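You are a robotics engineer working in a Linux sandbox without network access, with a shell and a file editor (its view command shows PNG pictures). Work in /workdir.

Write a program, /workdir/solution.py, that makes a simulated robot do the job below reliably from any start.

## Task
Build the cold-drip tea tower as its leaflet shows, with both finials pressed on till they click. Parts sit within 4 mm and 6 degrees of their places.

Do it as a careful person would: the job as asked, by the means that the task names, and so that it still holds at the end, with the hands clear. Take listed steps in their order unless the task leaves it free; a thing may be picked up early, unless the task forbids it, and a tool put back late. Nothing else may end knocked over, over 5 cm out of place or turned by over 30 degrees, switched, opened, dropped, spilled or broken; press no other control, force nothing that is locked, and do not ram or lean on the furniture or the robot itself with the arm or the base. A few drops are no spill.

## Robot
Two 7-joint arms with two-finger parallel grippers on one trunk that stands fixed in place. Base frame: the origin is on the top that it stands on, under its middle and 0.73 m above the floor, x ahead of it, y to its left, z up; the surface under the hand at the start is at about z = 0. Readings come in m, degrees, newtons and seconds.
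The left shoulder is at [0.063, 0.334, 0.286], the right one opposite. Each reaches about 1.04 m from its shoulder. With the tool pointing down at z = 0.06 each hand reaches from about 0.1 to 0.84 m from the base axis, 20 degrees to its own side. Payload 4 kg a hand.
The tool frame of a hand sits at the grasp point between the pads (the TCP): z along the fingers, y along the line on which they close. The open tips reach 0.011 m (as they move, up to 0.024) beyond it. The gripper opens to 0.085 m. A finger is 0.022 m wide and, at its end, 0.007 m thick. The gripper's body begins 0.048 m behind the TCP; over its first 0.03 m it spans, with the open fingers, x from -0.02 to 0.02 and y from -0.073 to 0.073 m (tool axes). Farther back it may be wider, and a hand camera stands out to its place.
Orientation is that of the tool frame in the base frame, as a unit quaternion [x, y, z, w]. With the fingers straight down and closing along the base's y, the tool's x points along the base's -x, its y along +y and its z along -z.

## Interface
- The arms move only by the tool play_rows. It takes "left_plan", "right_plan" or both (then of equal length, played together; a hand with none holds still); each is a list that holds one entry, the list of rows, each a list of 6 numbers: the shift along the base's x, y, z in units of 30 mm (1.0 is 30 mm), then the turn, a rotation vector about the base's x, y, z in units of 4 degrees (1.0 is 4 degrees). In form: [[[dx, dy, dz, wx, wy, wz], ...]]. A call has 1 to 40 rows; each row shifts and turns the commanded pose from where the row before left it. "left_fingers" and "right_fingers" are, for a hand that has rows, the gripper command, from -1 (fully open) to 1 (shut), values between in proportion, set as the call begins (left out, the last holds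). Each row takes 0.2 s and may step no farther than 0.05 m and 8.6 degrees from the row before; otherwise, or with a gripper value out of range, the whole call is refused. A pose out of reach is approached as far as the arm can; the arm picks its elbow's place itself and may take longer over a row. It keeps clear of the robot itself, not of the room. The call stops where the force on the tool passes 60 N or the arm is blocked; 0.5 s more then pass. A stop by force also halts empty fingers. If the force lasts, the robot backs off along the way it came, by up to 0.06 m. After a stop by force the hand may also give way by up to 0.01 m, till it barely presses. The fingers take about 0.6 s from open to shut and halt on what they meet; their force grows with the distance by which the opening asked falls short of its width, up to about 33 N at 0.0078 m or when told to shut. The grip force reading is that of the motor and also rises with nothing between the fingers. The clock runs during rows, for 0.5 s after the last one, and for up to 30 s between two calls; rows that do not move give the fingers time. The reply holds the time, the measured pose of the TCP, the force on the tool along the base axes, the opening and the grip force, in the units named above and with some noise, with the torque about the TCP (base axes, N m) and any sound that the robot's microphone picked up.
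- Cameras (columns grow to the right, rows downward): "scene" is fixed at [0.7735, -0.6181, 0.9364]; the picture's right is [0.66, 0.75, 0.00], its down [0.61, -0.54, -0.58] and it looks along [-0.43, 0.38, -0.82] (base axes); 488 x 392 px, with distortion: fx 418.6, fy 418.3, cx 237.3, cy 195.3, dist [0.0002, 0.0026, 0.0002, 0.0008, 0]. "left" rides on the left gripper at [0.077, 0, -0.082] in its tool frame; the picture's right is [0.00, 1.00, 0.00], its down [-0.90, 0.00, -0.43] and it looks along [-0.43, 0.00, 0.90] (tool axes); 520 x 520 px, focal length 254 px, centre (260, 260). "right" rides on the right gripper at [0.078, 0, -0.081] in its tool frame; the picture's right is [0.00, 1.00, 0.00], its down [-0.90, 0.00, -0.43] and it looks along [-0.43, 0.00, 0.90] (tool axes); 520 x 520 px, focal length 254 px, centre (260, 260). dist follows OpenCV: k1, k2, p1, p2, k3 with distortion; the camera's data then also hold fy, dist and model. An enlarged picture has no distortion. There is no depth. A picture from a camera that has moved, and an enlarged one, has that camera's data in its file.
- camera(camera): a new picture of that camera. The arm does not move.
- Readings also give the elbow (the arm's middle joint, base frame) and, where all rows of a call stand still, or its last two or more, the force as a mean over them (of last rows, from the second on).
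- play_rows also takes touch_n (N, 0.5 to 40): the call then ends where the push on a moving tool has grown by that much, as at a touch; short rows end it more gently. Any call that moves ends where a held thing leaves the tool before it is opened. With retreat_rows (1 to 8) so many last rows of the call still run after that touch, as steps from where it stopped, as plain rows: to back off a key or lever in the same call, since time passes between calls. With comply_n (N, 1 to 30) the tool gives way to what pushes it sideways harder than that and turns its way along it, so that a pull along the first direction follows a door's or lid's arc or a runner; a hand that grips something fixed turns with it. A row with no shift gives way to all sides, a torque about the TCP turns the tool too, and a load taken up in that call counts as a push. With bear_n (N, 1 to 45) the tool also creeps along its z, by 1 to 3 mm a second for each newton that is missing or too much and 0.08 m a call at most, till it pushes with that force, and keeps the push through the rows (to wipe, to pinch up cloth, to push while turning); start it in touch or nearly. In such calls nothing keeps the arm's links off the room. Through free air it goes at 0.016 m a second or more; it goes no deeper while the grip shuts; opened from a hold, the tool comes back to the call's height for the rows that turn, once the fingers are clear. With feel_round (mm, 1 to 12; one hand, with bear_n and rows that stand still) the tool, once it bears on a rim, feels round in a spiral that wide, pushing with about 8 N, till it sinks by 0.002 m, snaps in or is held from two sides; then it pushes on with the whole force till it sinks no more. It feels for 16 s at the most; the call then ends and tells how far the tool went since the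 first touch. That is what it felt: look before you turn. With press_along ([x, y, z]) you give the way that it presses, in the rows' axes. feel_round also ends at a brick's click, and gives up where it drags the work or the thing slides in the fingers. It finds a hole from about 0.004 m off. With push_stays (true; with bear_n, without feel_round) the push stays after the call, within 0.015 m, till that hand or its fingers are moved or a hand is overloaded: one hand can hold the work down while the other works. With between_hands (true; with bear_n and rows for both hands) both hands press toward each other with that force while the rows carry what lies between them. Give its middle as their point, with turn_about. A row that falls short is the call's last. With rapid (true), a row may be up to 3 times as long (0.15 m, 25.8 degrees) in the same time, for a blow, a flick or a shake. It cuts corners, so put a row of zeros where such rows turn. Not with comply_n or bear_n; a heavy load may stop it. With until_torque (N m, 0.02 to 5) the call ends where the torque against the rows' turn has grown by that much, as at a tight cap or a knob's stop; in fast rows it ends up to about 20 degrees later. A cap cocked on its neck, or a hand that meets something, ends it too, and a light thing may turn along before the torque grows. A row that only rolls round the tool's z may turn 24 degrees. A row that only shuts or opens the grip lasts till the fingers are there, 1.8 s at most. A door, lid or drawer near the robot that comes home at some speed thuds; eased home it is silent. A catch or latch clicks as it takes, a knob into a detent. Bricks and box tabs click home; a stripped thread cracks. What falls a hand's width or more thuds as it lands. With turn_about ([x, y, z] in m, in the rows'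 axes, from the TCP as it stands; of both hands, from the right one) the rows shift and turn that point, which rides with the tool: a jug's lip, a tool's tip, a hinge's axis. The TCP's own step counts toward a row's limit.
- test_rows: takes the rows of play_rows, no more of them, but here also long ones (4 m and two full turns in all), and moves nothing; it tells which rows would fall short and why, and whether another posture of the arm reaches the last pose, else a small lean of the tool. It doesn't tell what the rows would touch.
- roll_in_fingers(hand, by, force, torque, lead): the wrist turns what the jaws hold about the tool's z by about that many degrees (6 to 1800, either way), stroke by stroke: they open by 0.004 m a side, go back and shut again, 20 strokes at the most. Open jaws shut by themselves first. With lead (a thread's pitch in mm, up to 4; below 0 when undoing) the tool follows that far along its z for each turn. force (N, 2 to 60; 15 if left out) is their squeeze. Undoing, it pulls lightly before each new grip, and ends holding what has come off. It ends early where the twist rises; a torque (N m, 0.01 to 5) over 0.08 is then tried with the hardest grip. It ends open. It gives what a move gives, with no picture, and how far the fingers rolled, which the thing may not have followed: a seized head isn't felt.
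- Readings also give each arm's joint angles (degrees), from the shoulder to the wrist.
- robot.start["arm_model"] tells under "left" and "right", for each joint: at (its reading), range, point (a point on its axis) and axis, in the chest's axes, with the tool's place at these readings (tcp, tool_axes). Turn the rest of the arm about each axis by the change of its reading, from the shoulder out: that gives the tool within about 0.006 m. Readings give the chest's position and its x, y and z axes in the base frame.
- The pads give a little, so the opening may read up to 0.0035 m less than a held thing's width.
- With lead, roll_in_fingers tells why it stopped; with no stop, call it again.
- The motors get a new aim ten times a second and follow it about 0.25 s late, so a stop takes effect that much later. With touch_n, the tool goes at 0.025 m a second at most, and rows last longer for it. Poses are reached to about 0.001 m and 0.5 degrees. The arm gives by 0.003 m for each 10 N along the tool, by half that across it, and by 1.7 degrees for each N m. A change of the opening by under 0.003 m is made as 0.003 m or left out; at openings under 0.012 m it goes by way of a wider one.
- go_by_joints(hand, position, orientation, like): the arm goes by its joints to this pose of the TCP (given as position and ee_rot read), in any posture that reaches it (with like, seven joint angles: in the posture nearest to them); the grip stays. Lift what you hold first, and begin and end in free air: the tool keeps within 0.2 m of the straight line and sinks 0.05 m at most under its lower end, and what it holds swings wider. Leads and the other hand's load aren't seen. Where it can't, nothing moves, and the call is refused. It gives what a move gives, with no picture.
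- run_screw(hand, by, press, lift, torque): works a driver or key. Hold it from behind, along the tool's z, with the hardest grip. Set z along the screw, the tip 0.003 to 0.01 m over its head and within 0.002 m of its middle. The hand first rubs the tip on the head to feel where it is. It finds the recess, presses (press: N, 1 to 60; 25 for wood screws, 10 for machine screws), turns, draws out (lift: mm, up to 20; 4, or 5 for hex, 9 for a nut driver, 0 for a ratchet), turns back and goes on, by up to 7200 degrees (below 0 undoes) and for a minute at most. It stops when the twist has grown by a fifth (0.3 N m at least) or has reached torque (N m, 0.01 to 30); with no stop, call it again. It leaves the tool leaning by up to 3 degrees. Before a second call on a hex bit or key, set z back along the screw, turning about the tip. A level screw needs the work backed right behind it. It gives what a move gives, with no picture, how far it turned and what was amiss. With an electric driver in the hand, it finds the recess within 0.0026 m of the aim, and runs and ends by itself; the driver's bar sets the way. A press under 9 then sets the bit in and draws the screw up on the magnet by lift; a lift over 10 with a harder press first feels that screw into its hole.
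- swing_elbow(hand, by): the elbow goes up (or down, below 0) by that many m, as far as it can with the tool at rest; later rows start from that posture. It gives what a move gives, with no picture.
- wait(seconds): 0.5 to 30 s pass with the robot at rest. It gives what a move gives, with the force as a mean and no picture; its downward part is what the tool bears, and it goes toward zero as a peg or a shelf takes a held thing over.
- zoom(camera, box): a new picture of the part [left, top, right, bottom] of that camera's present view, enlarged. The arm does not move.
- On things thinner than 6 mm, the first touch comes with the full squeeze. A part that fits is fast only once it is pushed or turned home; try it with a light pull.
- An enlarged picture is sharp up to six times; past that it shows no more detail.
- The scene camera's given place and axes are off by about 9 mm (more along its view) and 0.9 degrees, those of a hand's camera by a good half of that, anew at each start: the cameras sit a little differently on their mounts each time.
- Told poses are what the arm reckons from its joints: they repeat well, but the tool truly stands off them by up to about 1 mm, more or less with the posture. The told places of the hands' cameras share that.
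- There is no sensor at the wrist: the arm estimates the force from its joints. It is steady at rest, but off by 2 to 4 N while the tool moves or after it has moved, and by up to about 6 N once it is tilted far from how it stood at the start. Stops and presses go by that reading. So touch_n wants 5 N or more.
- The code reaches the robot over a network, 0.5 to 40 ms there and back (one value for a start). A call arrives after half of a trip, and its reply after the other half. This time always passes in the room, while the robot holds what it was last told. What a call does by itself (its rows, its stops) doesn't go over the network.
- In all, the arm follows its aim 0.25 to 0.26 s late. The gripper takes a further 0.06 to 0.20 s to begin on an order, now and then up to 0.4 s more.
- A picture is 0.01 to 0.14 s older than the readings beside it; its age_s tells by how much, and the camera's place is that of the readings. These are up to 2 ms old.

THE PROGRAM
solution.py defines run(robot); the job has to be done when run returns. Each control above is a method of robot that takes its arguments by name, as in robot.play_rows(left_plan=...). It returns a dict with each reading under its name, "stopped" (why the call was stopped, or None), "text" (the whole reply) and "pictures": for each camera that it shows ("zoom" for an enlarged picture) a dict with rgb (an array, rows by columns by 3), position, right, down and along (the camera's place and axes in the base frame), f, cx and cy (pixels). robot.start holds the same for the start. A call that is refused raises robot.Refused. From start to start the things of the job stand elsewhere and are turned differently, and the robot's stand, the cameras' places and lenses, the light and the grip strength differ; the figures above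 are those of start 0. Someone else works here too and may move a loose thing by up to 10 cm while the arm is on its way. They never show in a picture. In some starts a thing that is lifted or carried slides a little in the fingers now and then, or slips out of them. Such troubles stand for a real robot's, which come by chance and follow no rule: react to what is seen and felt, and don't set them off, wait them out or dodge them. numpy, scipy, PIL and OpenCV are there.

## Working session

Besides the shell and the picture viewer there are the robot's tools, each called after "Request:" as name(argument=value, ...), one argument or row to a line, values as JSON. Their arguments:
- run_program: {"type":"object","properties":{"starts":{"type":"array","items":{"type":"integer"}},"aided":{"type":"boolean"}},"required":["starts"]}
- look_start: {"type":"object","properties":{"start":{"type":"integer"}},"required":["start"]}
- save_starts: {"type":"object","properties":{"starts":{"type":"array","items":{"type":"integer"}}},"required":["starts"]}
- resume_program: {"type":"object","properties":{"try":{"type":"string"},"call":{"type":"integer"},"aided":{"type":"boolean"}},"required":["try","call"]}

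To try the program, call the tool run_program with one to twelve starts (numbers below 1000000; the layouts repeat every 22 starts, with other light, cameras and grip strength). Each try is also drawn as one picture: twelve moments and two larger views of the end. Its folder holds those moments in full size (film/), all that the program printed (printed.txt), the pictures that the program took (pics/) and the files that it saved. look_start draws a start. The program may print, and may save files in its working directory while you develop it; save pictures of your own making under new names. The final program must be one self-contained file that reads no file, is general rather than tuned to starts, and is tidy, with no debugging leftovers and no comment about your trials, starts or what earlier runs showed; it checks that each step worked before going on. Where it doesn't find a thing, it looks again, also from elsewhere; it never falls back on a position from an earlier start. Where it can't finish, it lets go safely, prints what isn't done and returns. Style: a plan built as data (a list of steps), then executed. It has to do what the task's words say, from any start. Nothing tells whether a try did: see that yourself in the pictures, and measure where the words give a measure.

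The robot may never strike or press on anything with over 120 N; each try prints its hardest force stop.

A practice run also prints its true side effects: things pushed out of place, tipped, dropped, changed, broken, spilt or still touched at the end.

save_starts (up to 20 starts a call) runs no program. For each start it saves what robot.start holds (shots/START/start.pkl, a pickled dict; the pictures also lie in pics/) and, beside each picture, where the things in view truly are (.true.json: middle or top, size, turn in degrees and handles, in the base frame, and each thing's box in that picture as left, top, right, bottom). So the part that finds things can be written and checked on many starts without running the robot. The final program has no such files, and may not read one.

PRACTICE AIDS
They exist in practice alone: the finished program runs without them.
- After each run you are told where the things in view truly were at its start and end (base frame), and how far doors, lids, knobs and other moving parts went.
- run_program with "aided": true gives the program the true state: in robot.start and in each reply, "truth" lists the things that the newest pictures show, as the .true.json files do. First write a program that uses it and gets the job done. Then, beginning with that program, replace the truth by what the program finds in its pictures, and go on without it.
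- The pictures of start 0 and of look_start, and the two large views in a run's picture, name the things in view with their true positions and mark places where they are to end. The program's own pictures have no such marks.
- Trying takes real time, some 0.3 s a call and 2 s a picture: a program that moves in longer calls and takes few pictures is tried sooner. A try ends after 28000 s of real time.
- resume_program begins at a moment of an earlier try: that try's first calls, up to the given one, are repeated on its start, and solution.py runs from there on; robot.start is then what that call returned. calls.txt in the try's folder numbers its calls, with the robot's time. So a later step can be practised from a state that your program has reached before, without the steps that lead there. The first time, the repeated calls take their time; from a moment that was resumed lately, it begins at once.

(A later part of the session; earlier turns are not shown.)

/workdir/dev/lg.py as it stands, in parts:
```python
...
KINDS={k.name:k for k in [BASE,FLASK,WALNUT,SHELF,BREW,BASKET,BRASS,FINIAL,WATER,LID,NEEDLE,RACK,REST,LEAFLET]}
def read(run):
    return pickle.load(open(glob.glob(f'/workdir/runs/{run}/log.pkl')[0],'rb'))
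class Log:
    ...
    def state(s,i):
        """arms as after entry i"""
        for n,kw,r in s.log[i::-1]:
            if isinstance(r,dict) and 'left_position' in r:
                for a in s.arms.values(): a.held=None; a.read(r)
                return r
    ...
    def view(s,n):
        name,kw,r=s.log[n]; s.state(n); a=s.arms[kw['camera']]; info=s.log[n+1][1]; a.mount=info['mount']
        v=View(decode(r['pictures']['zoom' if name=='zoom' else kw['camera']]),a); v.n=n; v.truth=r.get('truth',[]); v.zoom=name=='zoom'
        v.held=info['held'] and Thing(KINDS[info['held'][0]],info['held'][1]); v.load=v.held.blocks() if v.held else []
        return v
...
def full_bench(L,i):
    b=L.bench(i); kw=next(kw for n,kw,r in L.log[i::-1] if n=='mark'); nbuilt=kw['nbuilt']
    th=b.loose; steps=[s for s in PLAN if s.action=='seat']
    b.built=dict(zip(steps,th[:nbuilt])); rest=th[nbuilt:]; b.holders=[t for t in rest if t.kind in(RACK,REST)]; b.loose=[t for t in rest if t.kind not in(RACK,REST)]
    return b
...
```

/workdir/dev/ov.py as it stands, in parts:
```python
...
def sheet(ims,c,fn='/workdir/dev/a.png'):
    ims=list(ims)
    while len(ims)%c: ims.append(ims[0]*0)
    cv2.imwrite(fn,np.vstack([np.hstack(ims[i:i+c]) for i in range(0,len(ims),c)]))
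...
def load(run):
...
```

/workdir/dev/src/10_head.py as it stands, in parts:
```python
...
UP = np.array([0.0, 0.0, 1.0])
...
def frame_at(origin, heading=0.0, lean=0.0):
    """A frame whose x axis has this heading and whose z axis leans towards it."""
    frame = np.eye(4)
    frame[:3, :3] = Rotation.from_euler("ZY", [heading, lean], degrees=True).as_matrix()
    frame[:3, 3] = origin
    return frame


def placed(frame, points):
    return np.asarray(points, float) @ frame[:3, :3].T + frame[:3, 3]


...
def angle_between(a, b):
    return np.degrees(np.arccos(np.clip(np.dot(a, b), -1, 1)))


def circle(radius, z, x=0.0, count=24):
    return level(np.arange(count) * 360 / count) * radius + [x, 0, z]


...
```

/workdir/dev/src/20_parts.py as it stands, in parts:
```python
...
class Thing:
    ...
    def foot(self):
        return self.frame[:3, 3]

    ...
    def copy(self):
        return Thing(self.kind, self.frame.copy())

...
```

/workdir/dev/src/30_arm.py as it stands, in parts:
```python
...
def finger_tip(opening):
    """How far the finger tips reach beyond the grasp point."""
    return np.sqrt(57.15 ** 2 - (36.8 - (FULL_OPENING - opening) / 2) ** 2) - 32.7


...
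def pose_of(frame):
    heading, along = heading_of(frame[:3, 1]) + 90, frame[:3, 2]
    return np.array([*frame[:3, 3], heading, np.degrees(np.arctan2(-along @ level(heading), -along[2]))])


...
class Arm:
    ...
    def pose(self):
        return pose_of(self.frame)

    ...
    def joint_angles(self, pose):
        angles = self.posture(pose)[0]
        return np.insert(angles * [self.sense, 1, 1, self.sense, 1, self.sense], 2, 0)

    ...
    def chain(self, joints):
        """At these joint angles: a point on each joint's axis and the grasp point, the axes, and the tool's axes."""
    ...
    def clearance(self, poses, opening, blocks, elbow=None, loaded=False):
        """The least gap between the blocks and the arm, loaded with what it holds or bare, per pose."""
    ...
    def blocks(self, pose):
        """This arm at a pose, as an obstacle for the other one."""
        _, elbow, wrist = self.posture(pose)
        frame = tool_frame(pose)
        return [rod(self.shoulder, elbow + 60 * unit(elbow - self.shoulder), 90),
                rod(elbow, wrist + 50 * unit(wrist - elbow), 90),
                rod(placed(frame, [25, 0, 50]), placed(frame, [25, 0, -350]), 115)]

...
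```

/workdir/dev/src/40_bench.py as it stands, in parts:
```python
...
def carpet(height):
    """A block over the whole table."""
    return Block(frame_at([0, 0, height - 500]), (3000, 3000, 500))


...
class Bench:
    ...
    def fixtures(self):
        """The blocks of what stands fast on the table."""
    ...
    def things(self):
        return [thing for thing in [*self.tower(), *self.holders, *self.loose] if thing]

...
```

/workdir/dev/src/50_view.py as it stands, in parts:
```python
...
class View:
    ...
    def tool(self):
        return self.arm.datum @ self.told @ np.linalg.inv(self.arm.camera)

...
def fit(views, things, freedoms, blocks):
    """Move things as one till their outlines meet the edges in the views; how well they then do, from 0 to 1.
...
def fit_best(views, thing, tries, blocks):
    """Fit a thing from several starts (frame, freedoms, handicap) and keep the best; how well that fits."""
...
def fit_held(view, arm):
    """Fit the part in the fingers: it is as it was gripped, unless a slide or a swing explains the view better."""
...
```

```bash
cd /workdir/dev; cat > t32.py <<'E'
from held import *
S=pickle.load(open('held.pkl','rb'))
def variant(view,arm,along,vert,hand):
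    thing, across = arm.held, view.tool[:3, 1]
    thing.frame = view.tool @ arm.grip
    pads = placed(view.tool, UP * (finger_tip(thing.kind.width) - 8))
    ahead=np.cross(across,UP)
    still, slide = [[*0.5 * across, 0, 0, 0]]+[[*along*ahead,0,0,0]]*bool(along)+[[0,0,vert,0,0,0]]*bool(vert), [0, 0, 5, 0, 0, 0]
    swing = [*np.cross(np.radians(8 * across), thing.middle - pads), *8 * across]
    tries = [(thing.frame, still, 0)]
    for drop in range(0, min(int(thing.kind.height - thing.kind.grip_low), 34), 8):
        slid = frame_at(-UP * drop) @ thing.frame
        tries += [(slid, [still[0], slide], hand + 0.002 * abs(drop)), (slid, [still[0], slide, swing], 0.2)]
    return fit_best([view], thing, tries, [])
def free(view,arm):
    thing, across = arm.held, view.tool[:3, 1]
    fit_held(view,arm); ahead=np.cross(across,UP)
    return fit([view],[thing],[[*0.5 * across, 0, 0, 0],[*2*ahead,0,0,0],[0,0,4,0,0,0]],[])
V={'none':lambda v,a:0,'now':fit_held,'al1.5':lambda v,a:variant(v,a,1.5,0,.03),'al1.2v1':lambda v,a:variant(v,a,1.2,1,.05),'free':free}
R=[]
for s in S:
    v=s['view']; v.rgb=cv2.imdecode(v.rgb,1); A=v.arm; row={}
    for name,fn in V.items():
        th=Thing(KINDS[s['kind']],s['frame'].copy()); A.held=th; A.grip=np.linalg.inv(v.tool)@th.frame
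        q=fn(v,A); Rm=frame_at([0,0,0],pose_of(v.tool)[3])[:3,:3]
        row[name]=np.append((th.middle-s['true']-(s['berr'] if s['berr'] is not None else 0))@Rm,q)
    v.rgb=None; R.append((s['run'],s['i'],s['kind'],A.name,pose_of(v.tool)[4],row))
pickle.dump(R,open('held_res.pkl','wb'))
E
time python t32.py; cat > t33.py <<'E'
import pickle,numpy as np
R=pickle.load(open('held_res.pkl','rb'))
names=list(R[0][-1])
for k in dict.fromkeys(r[2] for r in R):
    rr=[r for r in R if r[2]==k and abs(r[-1]['none'][2])<3]
    print(k,len(rr),len([r for r in R if r[2]==k]))
    for n in names:
        E=np.array([r[-1][n] for r in rr]); print('   %8s'%n,'along %.1f±%.1f max %.1f | across %.1f±%.1f | z %.1f±%.1f max %.1f | q %.2f'%(E[:,0].mean(),E[:,0].std(),abs(E[:,0]).max(),E[:,1].mean(),E[:,1].std(),E[:,2].mean(),E[:,2].std(),abs(E[:,2]).max(),E[:,3].mean()))
for r in R:
    if abs(r[-1]['none'][2])>=3: print(r[0][1:],r[1],r[2][:6],'%.0f'%r[4],' '.join('%s(%.1f %.1f)'%(n,r[-1][n][0],r[-1][n][2]) for n in names))
E
python t33.py
```

```text
flask 18 19
       none along -0.2±0.8 max 1.9 | across -0.4±0.8 | z 0.1±0.6 max 1.3 | q 0.00
        now along -0.2±0.8 max 1.9 | across -0.5±1.0 | z 0.4±1.2 max 2.8 | q 0.63
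      al1.5 along -0.5±1.0 max 2.4 | across -0.5±0.9 | z 0.2±0.6 max 1.3 | q 0.65
    al1.2v1 along -0.8±1.1 max 4.0 | across -0.5±1.0 | z -0.2±0.9 max 2.6 | q 0.67
       free along -0.8±1.3 max 4.7 | across -0.5±1.0 | z -0.3±1.1 max 4.1 | q 0.67
walnut column 34 38
       none along 0.1±0.6 max 1.7 | across -0.1±0.6 | z 0.5±0.8 max 2.5 | q 0.00
        now along 0.1±0.6 max 1.7 | across -0.1±0.7 | z 0.9±1.0 max 4.1 | q 0.75
      al1.5 along -0.6±0.8 max 2.9 | across -0.1±0.7 | z 0.5±0.7 max 2.1 | q 0.79
    al1.2v1 along -0.6±0.8 max 1.7 | across -0.1±0.7 | z 0.2±0.7 max 3.0 | q 0.80
       free along -0.7±0.9 max 3.4 | across -0.1±0.7 | z 0.2±0.6 max 1.4 | q 0.80
shelf 33 38
       none along -0.1±0.9 max 2.3 | across -0.1±0.6 | z 0.6±0.8 max 2.9 | q 0.00
        now along -0.1±0.9 max 2.3 | across -0.1±0.6 | z 0.2±0.8 max 2.3 | q 0.64
      al1.5 along -0.5±1.0 max 2.3 | across -0.2±0.6 | z 0.3±0.7 max 1.5 | q 0.69
    al1.2v1 along -1.0±1.1 max 3.1 | across -0.1±0.6 | z -0.2±0.7 max 1.8 | q 0.76
       free along -0.7±1.0 max 2.5 | across -0.1±0.6 | z -0.1±0.7 max 1.4 | q 0.76
brew glass 19 19
       none along 0.3±1.1 max 3.1 | across 0.2±1.0 | z 1.0±0.8 max 2.6 | q 0.00
        now along 0.3±1.1 max 3.1 | across 0.2±1.1 | z 1.0±1.6 max 4.5 | q 0.62
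      al1.5 along -0.2±0.9 max 1.6 | across 0.1±1.3 | z 0.6±1.1 max 2.6 | q 0.64
    al1.2v1 along -0.7±0.8 max 2.4 | across 0.2±1.3 | z -0.0±0.9 max 2.6 | q 0.68
       free along -0.8±1.1 max 3.6 | across 0.3±1.0 | z -0.2±1.2 max 4.2 | q 0.69
leaf basket 19 19
       none along 0.1±0.9 max 1.9 | across 0.1±0.8 | z 0.9±0.9 max 2.9 | q 0.00
        now along 0.1±0.9 max 1.9 | across -0.0±0.9 | z 0.6±1.2 max 3.8 | q 0.70
      al1.5 along -0.1±0.8 max 1.4 | across 0.0±0.9 | z 0.5±1.1 max 2.9 | q 0.71
    al1.2v1 along -0.6±0.8 max 1.9 | across -0.0±0.9 | z -0.2±0.7 max 1.8 | q 0.76
       free along -0.6±0.8 max 1.9 | across -0.0±0.9 | z -0.3±0.7 max 1.8 | q 0.76
brass column 35 38
       none along -0.1±0.8 max 2.0 | across 0.0±0.5 | z 1.0±1.0 max 3.0 | q 0.00
        now along -0.1±0.8 max 2.0 | across 0.0±0.6 | z 1.1±1.0 max 3.3 | q 0.80
      al1.5 along -0.7±1.0 max 4.2 | across 0.0±0.6 | z 1.0±1.0 max 3.0 | q 0.82
    al1.2v1 along -0.9±1.2 max 4.7 | across 0.0±0.6 | z 0.7±0.7 max 2.2 | q 0.84
       free along -0.8±1.2 max 4.7 | across 0.0±0.6 | z 0.7±0.7 max 2.2 | q 0.84
finial 37 40
       none along 0.1±2.3 max 8.5 | across 0.2±1.9 | z 0.6±1.1 max 2.9 | q 0.00
        now along 0.1±2.3 max 8.5 | across 0.1±1.9 | z 1.3±2.1 max 10.1 | q 0.78
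      al1.5 along -0.0±2.4 max 9.0 | across 0.2±1.8 | z 0.6±1.0 max 2.8 | q 0.77
    al1.2v1 along 0.1±2.4 max 8.1 | across 0.2±1.8 | z 0.7±1.4 max 5.9 | q 0.79
       free along -0.1±2.1 max 7.6 | across 0.1±1.8 | z 1.3±2.6 max 14.2 | q 0.80
water glass 9 13
       none along -0.5±0.6 max 1.5 | across 0.2±0.6 | z 0.8±1.0 max 2.2 | q 0.00
        now along -0.5±0.6 max 1.5 | across 0.1±0.6 | z 0.3±1.1 max 2.0 | q 0.64
      al1.5 along -0.7±0.5 max 1.5 | across 0.1±0.6 | z 0.3±1.1 max 2.0 | q 0.65
    al1.2v1 along -1.2±0.5 max 1.8 | across 0.2±0.6 | z -0.4±1.0 max 1.9 | q 0.69
       free along -1.3±0.5 max 1.8 | across 0.2±0.6 | z -0.4±1.0 max 1.9 | q 0.69
lid 13 13
       none along 0.2±0.4 max 1.0 | across -0.5±1.0 | z 1.2±0.7 max 2.5 | q 0.00
        now along 0.2±0.4 max 1.0 | across -0.5±1.1 | z 0.7±0.7 max 2.2 | q 0.65
      al1.5 along -0.3±0.7 max 1.9 | across -0.4±1.1 | z 0.8±0.6 max 2.2 | q 0.71
    al1.2v1 along -0.6±0.6 max 2.0 | across -0.4±1.1 | z 0.0±0.5 max 1.0 | q 0.78
       free along -0.6±0.6 max 2.0 | across -0.4±1.1 | z -0.0±0.5 max 1.2 | q 0.78
drip needle 10 13
       none along 0.1±0.6 max 1.4 | across 0.3±0.6 | z 0.9±1.0 max 2.4 | q 0.00
        now along 0.1±0.6 max 1.4 | across 0.3±0.9 | z 1.1±1.0 max 2.4 | q 0.69
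      al1.5 along -0.0±0.6 max 1.6 | across 0.2±0.8 | z 0.9±1.0 max 2.4 | q 0.69
    al1.2v1 along -0.4±0.7 max 1.6 | across 0.3±0.8 | z 0.8±1.3 max 2.7 | q 0.69
       free along -1.4±2.5 max 4.8 | across 0.0±0.7 | z -0.4±3.5 max 6.1 | q 0.70
20_start30 225 walnut -0 none(1.5 4.1) now(1.5 4.1) al1.5(-1.1 4.1) al1.2v1(-1.7 1.8) free(-1.7 1.8)
20_start30 478 brass  -0 none(1.3 4.4) now(1.3 10.8) al1.5(-1.5 4.4) al1.2v1(-2.4 2.1) free(-1.6 4.3)
20_start30 645 brass  0 none(-0.0 3.1) now(-0.0 7.6) al1.5(-2.4 3.1) al1.2v1(-3.0 0.9) free(-3.3 0.8)
20_start30 956 water  0 none(-1.0 4.1) now(-1.0 4.1) al1.5(-2.9 4.1) al1.2v1(-3.6 3.0) free(-4.9 -0.0)
20_start30 1064 drip n 0 none(-3.3 3.5) now(-3.3 4.8) al1.5(-4.4 3.5) al1.2v1(-3.4 4.6) free(0.3 10.1)
20_start32 726 water  -0 none(-0.2 4.9) now(-0.2 -0.1) al1.5(-0.2 -0.1) al1.2v1(1.0 2.4) free(1.2 2.2)
20_start32 821 drip n 0 none(0.7 6.4) now(0.7 1.4) al1.5(2.3 6.4) al1.2v1(2.4 6.5) free(1.1 1.9)
20_start33 138 flask 15 none(2.5 3.3) now(2.5 6.5) al1.5(-1.5 3.3) al1.2v1(1.4 4.8) free(1.4 4.8)
20_start33 1067 finial 71 none(0.5 4.2) now(0.5 8.8) al1.5(0.5 8.8) al1.2v1(0.5 8.8) free(-4.8 9.8)
20_start35 239 walnut -0 none(-0.3 3.8) now(-0.3 6.4) al1.5(1.4 3.8) al1.2v1(1.6 4.2) free(-2.0 2.2)
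21_start23 644 finial -0 none(1.1 3.6) now(1.1 4.2) al1.5(0.7 3.6) al1.2v1(0.7 3.7) free(0.7 3.7)
21_start25 566 shelf 15 none(-1.2 6.7) now(-1.2 -1.5) al1.5(-1.2 -1.5) al1.2v1(-1.2 -0.7) free(-1.1 -1.2)
21_start26 436 brass  0 none(-0.1 17.6) now(-0.1 -0.4) al1.5(-0.1 -0.4) al1.2v1(-0.1 -0.4) free(0.3 0.3)
21_start35 543 shelf -0 none(-1.4 4.0) now(-1.4 0.1) al1.5(-1.4 0.1) al1.2v1(-2.5 0.7) free(-2.5 -0.0)
22_start29 597 shelf 0 none(-0.8 5.9) now(-0.8 -0.0) al1.5(-0.8 -0.0) al1.2v1(-0.8 -0.0) free(-1.4 -0.2)
22_start29 1127 water  -0 none(-1.6 4.7) now(-1.6 0.3) al1.5(-1.6 0.3) al1.2v1(-1.6 0.3) free(-1.7 0.2)
22_start35 317 shelf -0 none(0.3 6.3) now(0.3 1.1) al1.5(0.3 1.1) al1.2v1(0.3 1.1) free(0.2 1.0)
22_start35 1194 finial -48 none(-0.9 3.6) now(-0.9 0.7) al1.5(-0.9 0.7) al1.2v1(-1.0 1.5) free(-0.9 0.8)
22_start36 1106 drip n -15 none(1.4 4.3) now(1.4 4.3) al1.5(1.6 4.3) al1.2v1(1.0 3.1) free(-0.3 0.9)
22_start38 303 walnut -0 none(0.4 -5.7) now(0.4 -0.5) al1.5(0.4 -0.5) al1.2v1(0.4 -0.5) free(0.3 0.5)
22_start43 299 walnut 15 none(-1.1 -5.6) now(-1.1 -0.4) al1.5(-1.1 -0.4) al1.2v1(-1.1 -0.4) free(-1.2 -0.5)
22_start43 359 shelf -0 none(0.5 7.4) now(0.5 1.3) al1.5(0.5 1.3) al1.2v1(0.5 1.3) free(-0.3 0.6)
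22_start43 1160 water  -0 none(0.4 3.9) now(0.4 1.3) al1.5(0.4 1.3) al1.2v1(-0.4 0.7) free(-0.5 0.6)
real	7m24.721s
user	12m38.811s
sys	0m2.366s
```

```bash
cd /workdir/dev; python lg.py 022_start31 764 880 | grep -v "fit sight" | cut -c1-200; cat t19.py
```

```text
764 ## seat panel 6: seat the finial (second)
765 ## shift 
766 ## pick 
767 play l 29  t502 [416.7 460.3 430.1  19.8  -0.1] o0.0 f [ 2. -2.  0.] q3 18  
768 play r 26 {'fingers': 0.06} t508 [234.8 113.1 159.5   4.8  43.7] o39.9 f [-0.  2.  0.] q3 -14  
769 zoom right [211, 70, 299, 158]
802 play r 17 {'touch_n': 8} t514 [234.1 113.3  75.8   4.8  44.2] o39.9 f [1. 2. 0.] q3 -14  
803 zoom right [212, 177, 298, 263]
806 play r 1  t515 [234.1 113.3  75.8   5.3  44.2] o39.9 f [0. 2. 1.] q3 -14  
807 play r 10 {'touch_n': 8} t518 [234.  114.   26.5   5.3  44.2] o39.9 f [-1.  2.  2.] q3 -13  
808 zoom right [213, 266, 299, 352]
811 play r 1  t518 [233.9 114.   26.7   5.3  44.2] o39.9 f [-1.  2.  2.] q3 -13  
812 play r 1 {'fingers': 1.0} t520 [233.9 114.   26.5   5.3  44.2] o20.8 f [-0.  2.  2.] q3 -13  
813 play r 6  t521 [233.6 114.1  77.4   5.3  44.1] o20.8 f [-1.  1.  1.] q3 -14  
814 ## put_down 
815 play r 32  t528 [253.6 153.3  89.8 150.2 -41.4] o20.8 f [-2. -0.  0.] q3 -60  
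816 ## lower 
817 play r 22 {'touch_n': 8} t534 [253.4 153.5  30.  150.2 -41.4] o20.8 f [-1.  1.  1.] q3 -57 stopped in row 22 (right hand): the force on the t 
818 ## let_go 
819 play r 1 {'fingers': 0.06} t535 [253.4 153.5  30.  150.2 -41.4] o39.7 f [-1.  1.  1.] q3 -57  
820 play r 6  t536 [253.  152.3  79.8 150.  -41.4] o39.7 f [-1. -0.  0.] q3 -59  
821 ## pick 
822 play r 13 {'fingers': 0.06} t540 [240.5 160.6 159.8  75.2  -0.3] o39.7 f [ 0.  0. -1.] q3 -14  
823 zoom right [213, 186, 299, 272]
855 !! {'text': 'the finial is not where it was', 'where': ['seat', 'fetch', 'pick', 'sight']}
856 ## recover the finial is not where it was
857 play r 12 {'touch_n': 15} t544 [241.2 161.1 220.6  75.3  -0.3] o39.7 f [-1.  0. -1.] q3 -14  
858 ## search 
859 play r 12 {'fingers': -1.0} t547 [181.2 165.9 278.5  -5.2  -0.2] o85.3 f [-1. -1. -1.] q3 3  
860 camera right 
862 play r 11 {'fingers': -1.0} t550 [220.2 104.5 277.1  69.8  -0.1] o85.3 f [-0.  0. -0.] q3 -13  
863 camera right 
865 play r 12 {'fingers': -1.0} t553 [289.7 126.5 278.2 144.8   0.1] o85.3 f [ 0. -0. -1.] q3 -27  
866 camera right 
868 ## seat panel 6: seat the finial (second)
869 ## pick 
870 play r 11 {'fingers': 0.06} t558 [240.7 160.3 160.4  75.    0. ] o40.7 f [-0.  0. -0.] q3 -10  
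871 zoom right [213, 185, 299, 271]
from lg import *
L=Log(sys.argv[1]); ims=[]
for n in map(int,sys.argv[2:]):
    v=L.view(n); im=np.clip(v.rgb[:,:,::-1]*1.2,0,255).astype('u1').copy()
    fits=[]
    for m,kw,r in L.log[n+2:]:
        if m!='fit': break
        fits.append(kw)
    tt=[t for t in v.truth if 'finial' in t['name']]
    print(n,[(t['centre'],t['yaw'],t['tilt']) for t in tt])
    if fits:
        b=max(fits,key=lambda k:k['q']); th=Thing(KINDS[b['kinds'][0]],b['after'][0]); draw_thing(v,im,th); print('   fit',th.middle.round(1),round(heading_of(th.axis)),round(angle_between(th.axis,UP)))
    cv2.putText(im,str(n),(5,20),0,0.7,(255,255,255),2); ims.append(cv2.resize(im,(400,400),interpolation=cv2.INTER_AREA))
sheet(ims,4)
```

```bash
cd /workdir/dev; python - <<'E'
from lg import *
for run,i in (('022_start31',823),('022_start31',871)):
    L=Log(run); qs=[]
    for m,kw,r in L.log[i+2:]:
        if m!='fit': break
        qs.append('%.2f/%d'%(kw['q'],angle_between(kw['after'][0][:3,2],UP)))
    print(qs)
for run in ('022_start43','022_start29'):
    L=Log(run)
    for i,(n,kw,r) in enumerate(L.log):
        if n=='setback':
            j=max(j for j in range(i) if L.log[j][0]=='zoom'); print(run,i,kw,j,max(L.log[x][1]['q'] for x in range(j,i) if L.log[x][0]=='fit'))
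E
python t19.py 022_start31 769 808 823 871
```

```text
['0.50/0', '0.30/85', '0.40/85', '0.42/85', '0.43/85', '0.43/85', '0.39/85', '0.42/85', '0.41/85', '0.38/85', '0.43/85', '0.43/85', '0.40/85', '0.50/0', '0.53/180', '0.52/180', '0.39/85', '0.30/85', '0.42/85', '0.40/85', '0.41/85', '0.39/85', '0.38/85', '0.37/85', '0.44/85', '0.42/85', '0.41/85', '0.41/85', '0.52/0', '0.52/180']
['0.67/0', '0.34/85', '0.43/85', '0.39/85', '0.40/85', '0.42/85', '0.33/85', '0.29/85', '0.38/85', '0.45/85', '0.44/85', '0.37/85', '0.43/85', '0.67/0', '0.52/180', '0.68/0', '0.41/85', '0.41/85', '0.39/85', '0.44/85', '0.41/85', '0.40/85', '0.37/85', '0.37/85', '0.46/85', '0.44/85', '0.41/85', '0.39/85', '0.68/0', '0.47/180']
022_start43 246 {'text': 'the walnut column is not where it was', 'where': ['seat', 'fetch', 'pick', 'rise', 'slide', 'arrive', 'check_hold']} 239 0.8861085977946156
022_start43 963 {'text': 'the finial is not where it was', 'where': ['seat', 'fetch', 'shift', 'pick', 'rise', 'slide', 'arrive', 'check_hold']} 956 0.7760121653582083
022_start29 833 {'text': 'no clear path for the right hand', 'where': ['seat', 'fetch', 'shift', 'pick', 'overlook', 'go']} 817 0.8275753906531358
022_start29 933 {'text': 'the finial is not where it was', 'where': ['seat', 'fetch', 'pick', 'sight']} 901 0.05819826999975749
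769 [([0.261, -0.242, 0.236], 29.0, 0), ([0.219, 0.112, 0.011], -175.0, 85)]
   fit [219.5 112.3  10.6] 5 86
808 [([0.261, -0.242, 0.236], 29.0, 0), ([0.219, 0.112, 0.011], -175.0, 85)]
   fit [218.9 112.3  10.6] 5 86
823 [([0.261, -0.242, 0.236], 29.0, 0), ([0.24, 0.161, 0.014], -28.0, 0)]
   fit [240.4 163.1  14. ] 150 180
871 [([0.261, -0.242, 0.236], 29.0, 0), ([0.24, 0.161, 0.014], -28.0, 0)]
   fit [240.4 160.5  14. ] 0 0
```

View /workdir/dev/a.png

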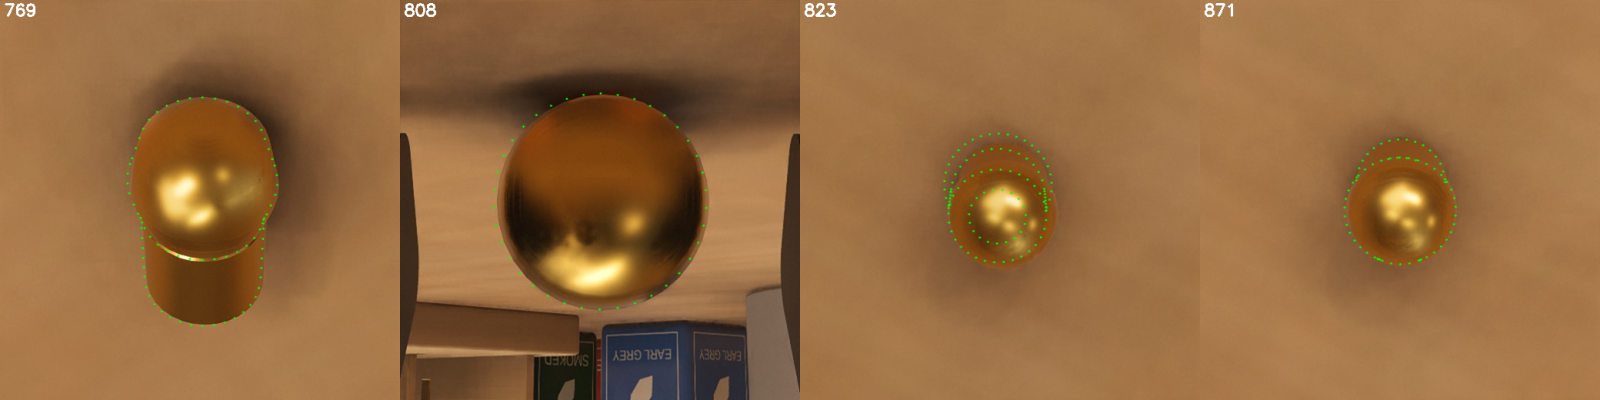

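```bash
cd /workdir/dev; python lg.py 022_start29 769 950 | grep -v "fit sight" | cut -c1-170; python lg.py 022_start43 817 985 | grep -v "fit sight" | cut -c1-170; python t19.py 022_start29 774 817 848 901
```

```text
769 ## seat panel 6: seat the finial (second)
770 ## shift 
771 ## pick 
772 play l 26  t508 [418.2 453.8 431.   19.2   0.1] o0.0 f [-1.  1.  0.] q3 39  
773 go_b l 0  t510 [418.6 453.5 430.8  19.1   0.1] o0.0 f [-1.  1.  0.] q3 0  
774 play r 28 {'fingers': 0.06} t517 [151.8 107.7 161.5  48.   15. ] o40.1 f [-2.  0. -2.] q3 -22  
775 zoom right [213, 149, 299, 235]
808 camera right 
810    fit check_neighbours water glass 1 q 0.57 [-0.9  0.4  0. ] [0. 0. 0.]
811 play r 17 {'touch_n': 8} t522 [149.9 107.4  78.2  46.6  15.1] o40.1 f [ 0. -1. -2.] q3 -21  
812 zoom right [212, 206, 298, 292]
815 play r 1  t523 [149.9 107.4  78.4  45.9  15.1] o40.1 f [-0. -1. -2.] q3 -20  
816 play r 11 {'touch_n': 8} t526 [149.  107.   27.5  46.   15.2] o40.1 f [-2.  1. -0.] q3 -19  
817 zoom right [209, 270, 301, 362]
820 play r 1  t527 [149.  107.3  27.8  45.9  15.1] o40.1 f [-2.  1. -0.] q3 -19  
821 play r 1 {'fingers': 1.0} t528 [149.  107.3  27.6  45.9  15.1] o21.8 f [-2.  1. -0.] q3 -19  
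822 play r 6  t529 [149.5 107.4  77.2  45.9  15.1] o21.8 f [-1. -1. -2.] q3 -20  
823 ## put_down 
824 play r 26  t535 [161.9 119.6  78.4 150.2  14.9] o21.8 f [-4.  1. -1.] q3 -34  
825 ## lower 
826 play r 19 {'touch_n': 8} t540 [162.2 118.8  27.5 149.7  15. ] o21.8 f [-2. -1. -2.] q3 -31 stopped in row 19 (right hand): the force on the t 
827 ## let_go 
828 play r 1 {'fingers': 0.06} t541 [162.2 118.8  27.4 149.7  15. ] o40.5 f [-2. -1. -2.] q3 -31  
829 play r 5  t542 [162.3 118.8  67.5 149.7  15. ] o40.5 f [-2. -1. -2.] q3 -33  
830 ## shift 
831 ## pick 
832 play r 7 {'fingers': 0.06} t546 [168.4 114.6 137.3 149.9 -27.7] o40.5 f [-1. -1. -4.] q3 -62  
833 !! {'text': 'no clear path for the right hand', 'where': ['seat', 'fetch', 'shift', 'pick', 'overlook', 'go']}
834 ## recover no clear path for the right hand
835 play r 13 {'touch_n': 15} t549 [168.6 114.3 197.1 149.9 -27.7] o40.5 f [-2. -2. -2.] q3 -67  
836 go_b r 0  t553 [169.  114.1 197.8 149.8 -27.8] o40.5 f [ 1. -1. -3.] q3 -3  
837 play r 26  t559 [ 382.1 -531.3  429.8  -32.2    0.1] o40.5 f [-2. -1. -2.] q3 58  
838 go_b r 0  t562 [ 382.3 -531.5  429.7  -32.     0.3] o40.5 f [-2. -2. -2.] q3 3  
839 ## search 
840 ## seat panel 6: seat the finial (second)
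841 ## shift 
842 ## pick 
843 play r 30 {'fingers': 0.06} t570 [165.9 115.7 160.3 -30.5  22.2] o40.5 f [-0. -1. -5.] q3 -24  
844 zoom right [213, 142, 299, 228]
877 camera right 
879 play r 17 {'touch_n': 8} t575 [169.9 119.7  78.7 -29.5  22.2] o40.5 f [-0. -2. -4.] q3 -23  
880 zoom right [214, 213, 300, 299]
883 play r 1  t576 [170.1 119.7  78.9 -29.6  22.2] o40.5 f [-0. -2. -4.] q3 -23  
884 play r 11 {'touch_n': 8} t579 [169.3 119.2  28.3 -29.4  21.8] o40.5 f [-1. -2. -3.] q3 -22  
885 zoom right [213, 287, 299, 373]
888 play r 1  t579 [169.1 119.3  28.3 -29.5  21.7] o40.5 f [-1. -2. -3.] q3 -22  
889 play r 1 {'fingers': 1.0} t580 [169.2 119.3  28.2 -29.5  21.7] o21.8 f [-1. -2. -3.] q3 -22  
890 play r 5  t582 [168.9 120.1  78.6 -29.5  21.7] o21.8 f [-0. -2. -3.] q3 -22  
891 ## put_down 
892 play r 40  t591 [176.9 155.8 331.6 152.9 -52.4] o20.7 f [ 1. -2. -4.] q3 -75  
893 play r 12  t594 [180.2 161.2  87.6 180.1 -63.1] o20.7 f [ 1. -1. -3.] q3 -67  
894 ## lower 
895 play r 23 {'touch_n': 8} t596 [187.3 164.1  74.  180.1 -60.8] o20.7 f [ 1. -2. -4.] q3 -66 stopped in row 11 (right hand): the arm was blocke 
896 ## let_go 
897 play r 1 {'fingers': 0.06} t597 [186.9 163.9  74.5 180.1 -60.9] o40.5 f [ 1. -3. -4.] q3 -66  
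898 play r 6  t599 [185.2 163.4 121.3 180.1 -61.3] o40.5 f [ 2. -2. -6.] q3 -67  
899 ## pick 
900 play r 18 {'fingers': 0.06} t603 [171.6 165.  160.9  75.2   0.1] o40.5 f [-4. -1. -2.] q3 -10  
901 zoom right [214, 194, 300, 280]
933 !! {'text': 'the finial is not where it was', 'where': ['seat', 'fetch', 'pick', 'sight']}
934 ## recover the finial is not where it was
935 ## search 
936 play r 8 {'fingers': -1.0} t607 [118.2 137.1 277.2  27.2  -0.1] o85.3 f [-2. -1. -2.] q3 -1  
937 camera right 
939 play r 8 {'fingers': -1.0} t609 [159.2 105.7 278.   77.4  -0.2] o85.3 f [-1.  1. -3.] q3 -11  
940 camera right 
942 play r 11 {'fingers': -1.0} t612 [225.2 136.8 277.9 152.5  -0.2] o85.3 f [-3. -0. -4.] q3 -24  
943 camera right 
945 ## seat panel 6: seat the finial (second)
946 ## shift 
947 ## pick 
948 play r 27 {'fingers': 0.06} t622 [113.2 159.6 160.9  -0.7  44.3] o40.5 f [-0. -1. -3.] q3 -4  
949 zoom right [212, 75, 300, 163]
817 ## seat panel 6: seat the finial (second)
818 ## shift 
819 ## pick 
820 play r 17  t548 [ 428.  -238.6  430.2   14.1    0.2] o0.0 f [ 0. -1.  1.] q3 -1  
821 play l 31 {'fingers': 0.06} t556 [ 58.4 151.  258.7 -88.9  11.8] o40.0 f [-1. -1.  1.] q3 -64  
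822 go_b l 0  t560 [ 59.  151.5 259.2 -88.8  11.5] o40.0 f [ 0. -0.  1.] q3 -4  
823 play l 24 {'fingers': 0.06} t566 [-47.5 273.1 159.8 252.3  38.1] o40.0 f [-2. -1.  3.] q3 -43  
824 zoom left [216, 77, 302, 163]
857 play l 17 {'touch_n': 8} t571 [-48.8 273.5  78.2 252.4  38.1] o40.0 f [-1.  0.  3.] q3 -35  
858 zoom left [217, 171, 303, 257]
861 play l 1  t572 [-49.8 273.7  78.3 251.6  38. ] o40.0 f [ 1. -1.  1.] q3 -35  
862 play l 11 {'touch_n': 8} t575 [-48.1 274.   28.  251.5  38.2] o40.0 f [ 0. -1.  2.] q3 -29  
863 zoom left [218, 258, 304, 344]
866 play l 1  t576 [-48.2 273.9  28.2 251.5  38.1] o40.0 f [-0. -1.  2.] q3 -29  
867 play l 1 {'fingers': 1.0} t577 [-48.2 273.9  28.  251.5  38.1] o21.1 f [-0. -1.  2.] q3 -29  
868 play l 6  t578 [-48.1 274.   77.8 251.5  38.1] o21.1 f [ 1. -0.  0.] q3 -35  
869 ## put_down 
870 play l 28  t585 [196.6 -41.6  77.8 210.1  38. ] o21.1 f [ 1. -0.  0.] q3 -19  
871 ## lower 
872 play l 18 {'touch_n': 8} t589 [198.1 -41.2  27.8 210.1  37.9] o21.1 f [-1. -1.  3.] q3 -17 stopped in row 18 (left hand): the force on the to 
873 ## let_go 
874 play l 1 {'fingers': 0.06} t590 [197.  -40.9  27.9 210.1  37.9] o40.7 f [-0. -1.  1.] q3 -17  
875 play l 5  t592 [197.1 -41.5  67.7 210.1  37.7] o40.7 f [-0. -1.  0.] q3 -19  
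876 ## shift 
877 ## pick 
878 play l 36 {'fingers': 0.06} t601 [213.2 -32.3 159.   30.5  43.8] o40.3 f [ 2. -0. -0.] q3 -8  
879 zoom left [217, 76, 303, 162]
912 ## shift 
913 ## pick 
914 play l 3 {'fingers': 0.06} t605 [209.6 -28.8 159.8  39.4  43.9] o40.7 f [-1. -2. -1.] q3 -8  
915 zoom left [217, 75, 303, 161]
948 camera left 
950 play l 17 {'touch_n': 8} t611 [209.6 -28.8  76.2  39.2  44.4] o40.3 f [-1. -1. -0.] q3 -9  
951 zoom left [217, 180, 303, 266]
954 play l 1  t611 [209.7 -28.   76.2  39.2  44.3] o40.7 f [ 0. -1. -0.] q3 -9  
955 play l 10 {'touch_n': 8} t614 [210.3 -29.2  26.8  39.1  44.1] o40.7 f [-2. -0. -1.] q3 -10  
956 zoom left [216, 267, 302, 353]
959 play l 1  t615 [210.2 -29.   26.6  39.7  44. ] o40.7 f [-1. -1. -2.] q3 -10  
960 play l 1 {'fingers': 1.0} t616 [210.2 -29.   26.5  39.7  44. ] o20.7 f [-1. -1. -2.] q3 -10  
961 play l 6  t618 [209.6 -27.9  76.4  39.7  44. ] o0.0 f [-2. -0.  0.] q3 -9 stopped in row 6 (left hand): the held thing left  
962 wait r 0 {'seconds': 1} t619 [ 428.8 -238.2  430.2   14.1    0.2] o0.0 f [ 0. -1.  0.] q3 -1  
963 !! {'text': 'the finial is not where it was', 'where': ['seat', 'fetch', 'shift', 'pick', 'rise', 'slide', 'arrive', 'check_hold']}
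964 ## recover the finial is not where it was
965 play l 12 {'touch_n': 15} t622 [209.6 -27.7 136.2  39.7  44. ] o0.0 f [-1. -0. -1.] q3 -8  
966 ## search 
967 play l 27 {'fingers': -1.0} t629 [246.8  -2.4 279.2 215.3   0.1] o85.1 f [ 1. -1.  1.] q3 -38  
968 go_b l 0  t631 [246.5  -2.7 278.7 215.5   0. ] o85.1 f [-1. -1.  0.] q3 -0  
969 camera left 
971 play l 12 {'fingers': -1.0} t634 [176.7  18.6 277.3 -69.4   0. ] o85.1 f [-1. -0. -0.] q3 2  
972 camera left 
974 play l 11 {'fingers': -1.0} t637 [138.4 -43.4 277.7   5.8  -0. ] o85.1 f [ 1.  0. -1.] q3 8  
975 camera left 
977 ## seat panel 6: seat the finial (second)
978 ## shift 
979 ## pick 
980 play l 23 {'fingers': 0.06} t646 [258.2   5.8 160.3 209.6  43.9] o39.6 f [-1.  0.  2.] q3 -10  
981 zoom left [216, 74, 302, 160]Traceback (most recent call last):
  File "/workdir/dev/t19.py", line 4, in <module>
    v=L.view(n); im=np.clip(v.rgb[:,:,::-1]*1.2,0,255).astype('u1').copy()
  File "/workdir/dev/lg.py", line 24, in view
    name,kw,r=s.log[n]; s.state(n); a=s.arms[kw['camera']]; info=s.log[n+1][1]; a.mount=info['mount']
                                             ~~^^^^^^^^^^
KeyError: 'camera'
```

```bash
cd /workdir/dev; python - <<'E'
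from lg import *
L=Log('022_start29')
for i in (892,893,895,898): 
    r=L.log[i][2]; print(i,r['right_joint angles'],r['right_elbow'],r['stopped'])
print(L.log[895][2]['text'][:900])
A=L.arms['right']; print(L.st['arm_model']['right']['range'])
b=full_bench(L,894); L.state(895)
print(A.pose, A.joint_angles(A.pose).round(0))
pts,ax,turn=A.chain(A.joints); print(pts.round(0))
for t in b.things(): print(t.kind.name,t.foot.round(0),A.clearance(A.pose[None],21,t.blocks(),pts[3][None]))
print(A.clearance(A.pose[None],21,b.fixtures(),pts[3][None]),A.clearance(A.pose[None],21,[carpet(0)],pts[3][None]))
E
ls ../runs/022_start29/film
```

```text
892 [12.6, 51.7, -74.7, 81.7, -2.3, 67.3, 80.6] [0.3808, -0.269, 0.5519] None
893 [28.3, 86.4, -66.9, 60.3, 11.8, 85.8, 108.4] [0.434, -0.139, 0.3178] None
895 [28.6, 86.4, -66.1, 59.7, 13.2, 85.0, 109.6] [0.4331, -0.1368, 0.318] stopped in row 11 (right hand): the arm was blocked (upper arm on something outside); the commanded pose is now the measured one
898 [28.4, 82.4, -67.4, 60.2, 10.6, 87.3, 106.0] [0.43, -0.14, 0.3469] None
time: 596.3
left_position: [0.4184, 0.4537, 0.4308]
left_ee_rot: [0.986, 0.166, -0.001, -0.001]
left_wrist_force: [-0.8, 1.6, -0.5]
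left_moment: [-0.28, -0.28, -0.03]
left_opening: 0.0
left_gripper_force: 30.7
left_joint angles: [-18.7, 9.2, 0.6, 73.6, 0.0, 97.2, 0.1]
left_elbow: [0.1219, 0.357, 0.7011]
right_position: [0.1873, 0.1641, 0.074]
right_ee_rot: [-0.005, 0.862, 0.007, -0.506]
right_wrist_force: [1.2, -1.9, -4.4]
right_moment: [0.34, 0.79, -0.11]
right_opening: 0.0207
right_gripper_force: 38.8
right_joint angles: [28.6, 86.4, -66.1, 59.7, 13.2, 85.0, 109.6]
right_elbow: [0.4331, -0.1368, 0.318]
right joints allow a turn about the tool's z of: [330.0, -90.0]
the right upper arm leant on something, up to 105 N
chest position: [-0.0, -0.0, 0.2859]
chest axes: [[1.0, 0.0, 0.0003], [0.0, 1.0, -0.0001], [-0.0003, 0.0001, 1.0]]
hardest press of base, trunk or arm so far: 104 N
stops s
[[-175.0, 175.0], [-126.0, 126.0], [-175.0, 175.0], [2.0, 145.0], [-175.0, 175.0], [-117.0, 117.0], [-175.0, 175.0]]
[187.3  164.1   74.   180.09 -60.83] [ 51.  70.   0.  61. -43.  96. 144.]
[[  60. -330.  158.]
 [  63. -335.  286.]
 [ 250. -240.  299.]
 [ 433. -137.  318.]
 [ 449.   62.  258.]
 [ 457.  162.  224.]
 [ 311.  163.  143.]
 [ 187.  164.   74.]]
base [ 427. -153.    0.] [60.]
flask [ 427. -152.   16.] [60.]
walnut column [ 380. -191.   22.] [60.]
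walnut column [ 473. -115.   22.] [60.]
shelf [ 427. -153.  117.] [60.]
brew glass [ 427. -152.  113.] [60.]
leaf basket [ 426. -152.  139.] [60.]
brass column [ 379. -191.  127.] [31.02]
brass column [ 472. -114.  127.] [29.25]
shelf [ 426. -152.  212.] [28.88]
finial [ 380. -192.  222.] [13.5]
column rack [ 591. -318.    0.] [60.]
shelf rest [ 504. -423.    0.] [60.]
shelf rest [ 457. -500.    0.] [60.]
lid [ 259. -242.    0.] [60.]
drip needle [ 549. -260.   20.] [60.]
water glass [292.  -2.   0.] [60.]
[60.] [53.66]
00_0s.png
01_30s.png
02_68s.png
03_105s.png
04_152s.png
05_196s.png
06_265s.png
07_332s.png
08_411s.png
09_508s.png
10_674s.png
11_808s.png
```

```bash
cd /workdir/dev; grep -l "leant" ../runs/*/calls.txt 2>/dev/null | head; python - <<'E'
from lg import *
for run in sorted(glob.glob('/workdir/runs/0[12]*/log.pkl')):
    run=run.split('/')[-2]
    try: st,log=read(run)
    except Exception as e: continue
    for i,e in enumerate(log):
        r=e[2]
        if isinstance(r,dict) and ('leant' in r.get('text','') or 'blocked' in (r.get('stopped') or '')): print(run,i,[l for l in r['text'].split('\n') if 'leant' in l],r['stopped'])
ims=[]
for run in ('022_start29','022_start43','022_start35','022_start38'):
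    L=Log(run); p=L.st['pictures']['scene']; im=cv2.resize(np.asarray(p['rgb'],'u1')[:,:,::-1],None,fx=1.6,fy=1.6,interpolation=cv2.INTER_CUBIC)
    R=np.column_stack([p['right'],p['down'],p['along']]); o=np.array(p['position'])*1000
    for A in L.arms.values():
        pts=A.chain(A.joints)[0]
        for a,b in ((1,3),(3,5),(5,7)):
            for t in np.linspace(0,1,5):
                q=(pts[a]+(pts[b]-pts[a])*t-o)@R
                if q[2]>50: cv2.circle(im,tuple(((q[:2]/q[2]*p['f']+[p['cx'],p['cy']])*1.6).astype(int).tolist()),int(52/q[2]*p['f']*1.6),(0,255,0),1)
    ims.append(cv2.resize(im,(780,627)))
sheet(ims,2)
E
```

```text
022_start29 893 ['the right upper arm leant on something, up to 30 N'] None
022_start29 895 ['the right upper arm leant on something, up to 105 N'] stopped in row 11 (right hand): the arm was blocked (upper arm on something outside); the commanded pose is now the measured one
022_start29 897 ['the right upper arm leant on something, up to 20 N'] None
022_start29 898 ['the right upper arm leant on something, up to 19 N'] None
```

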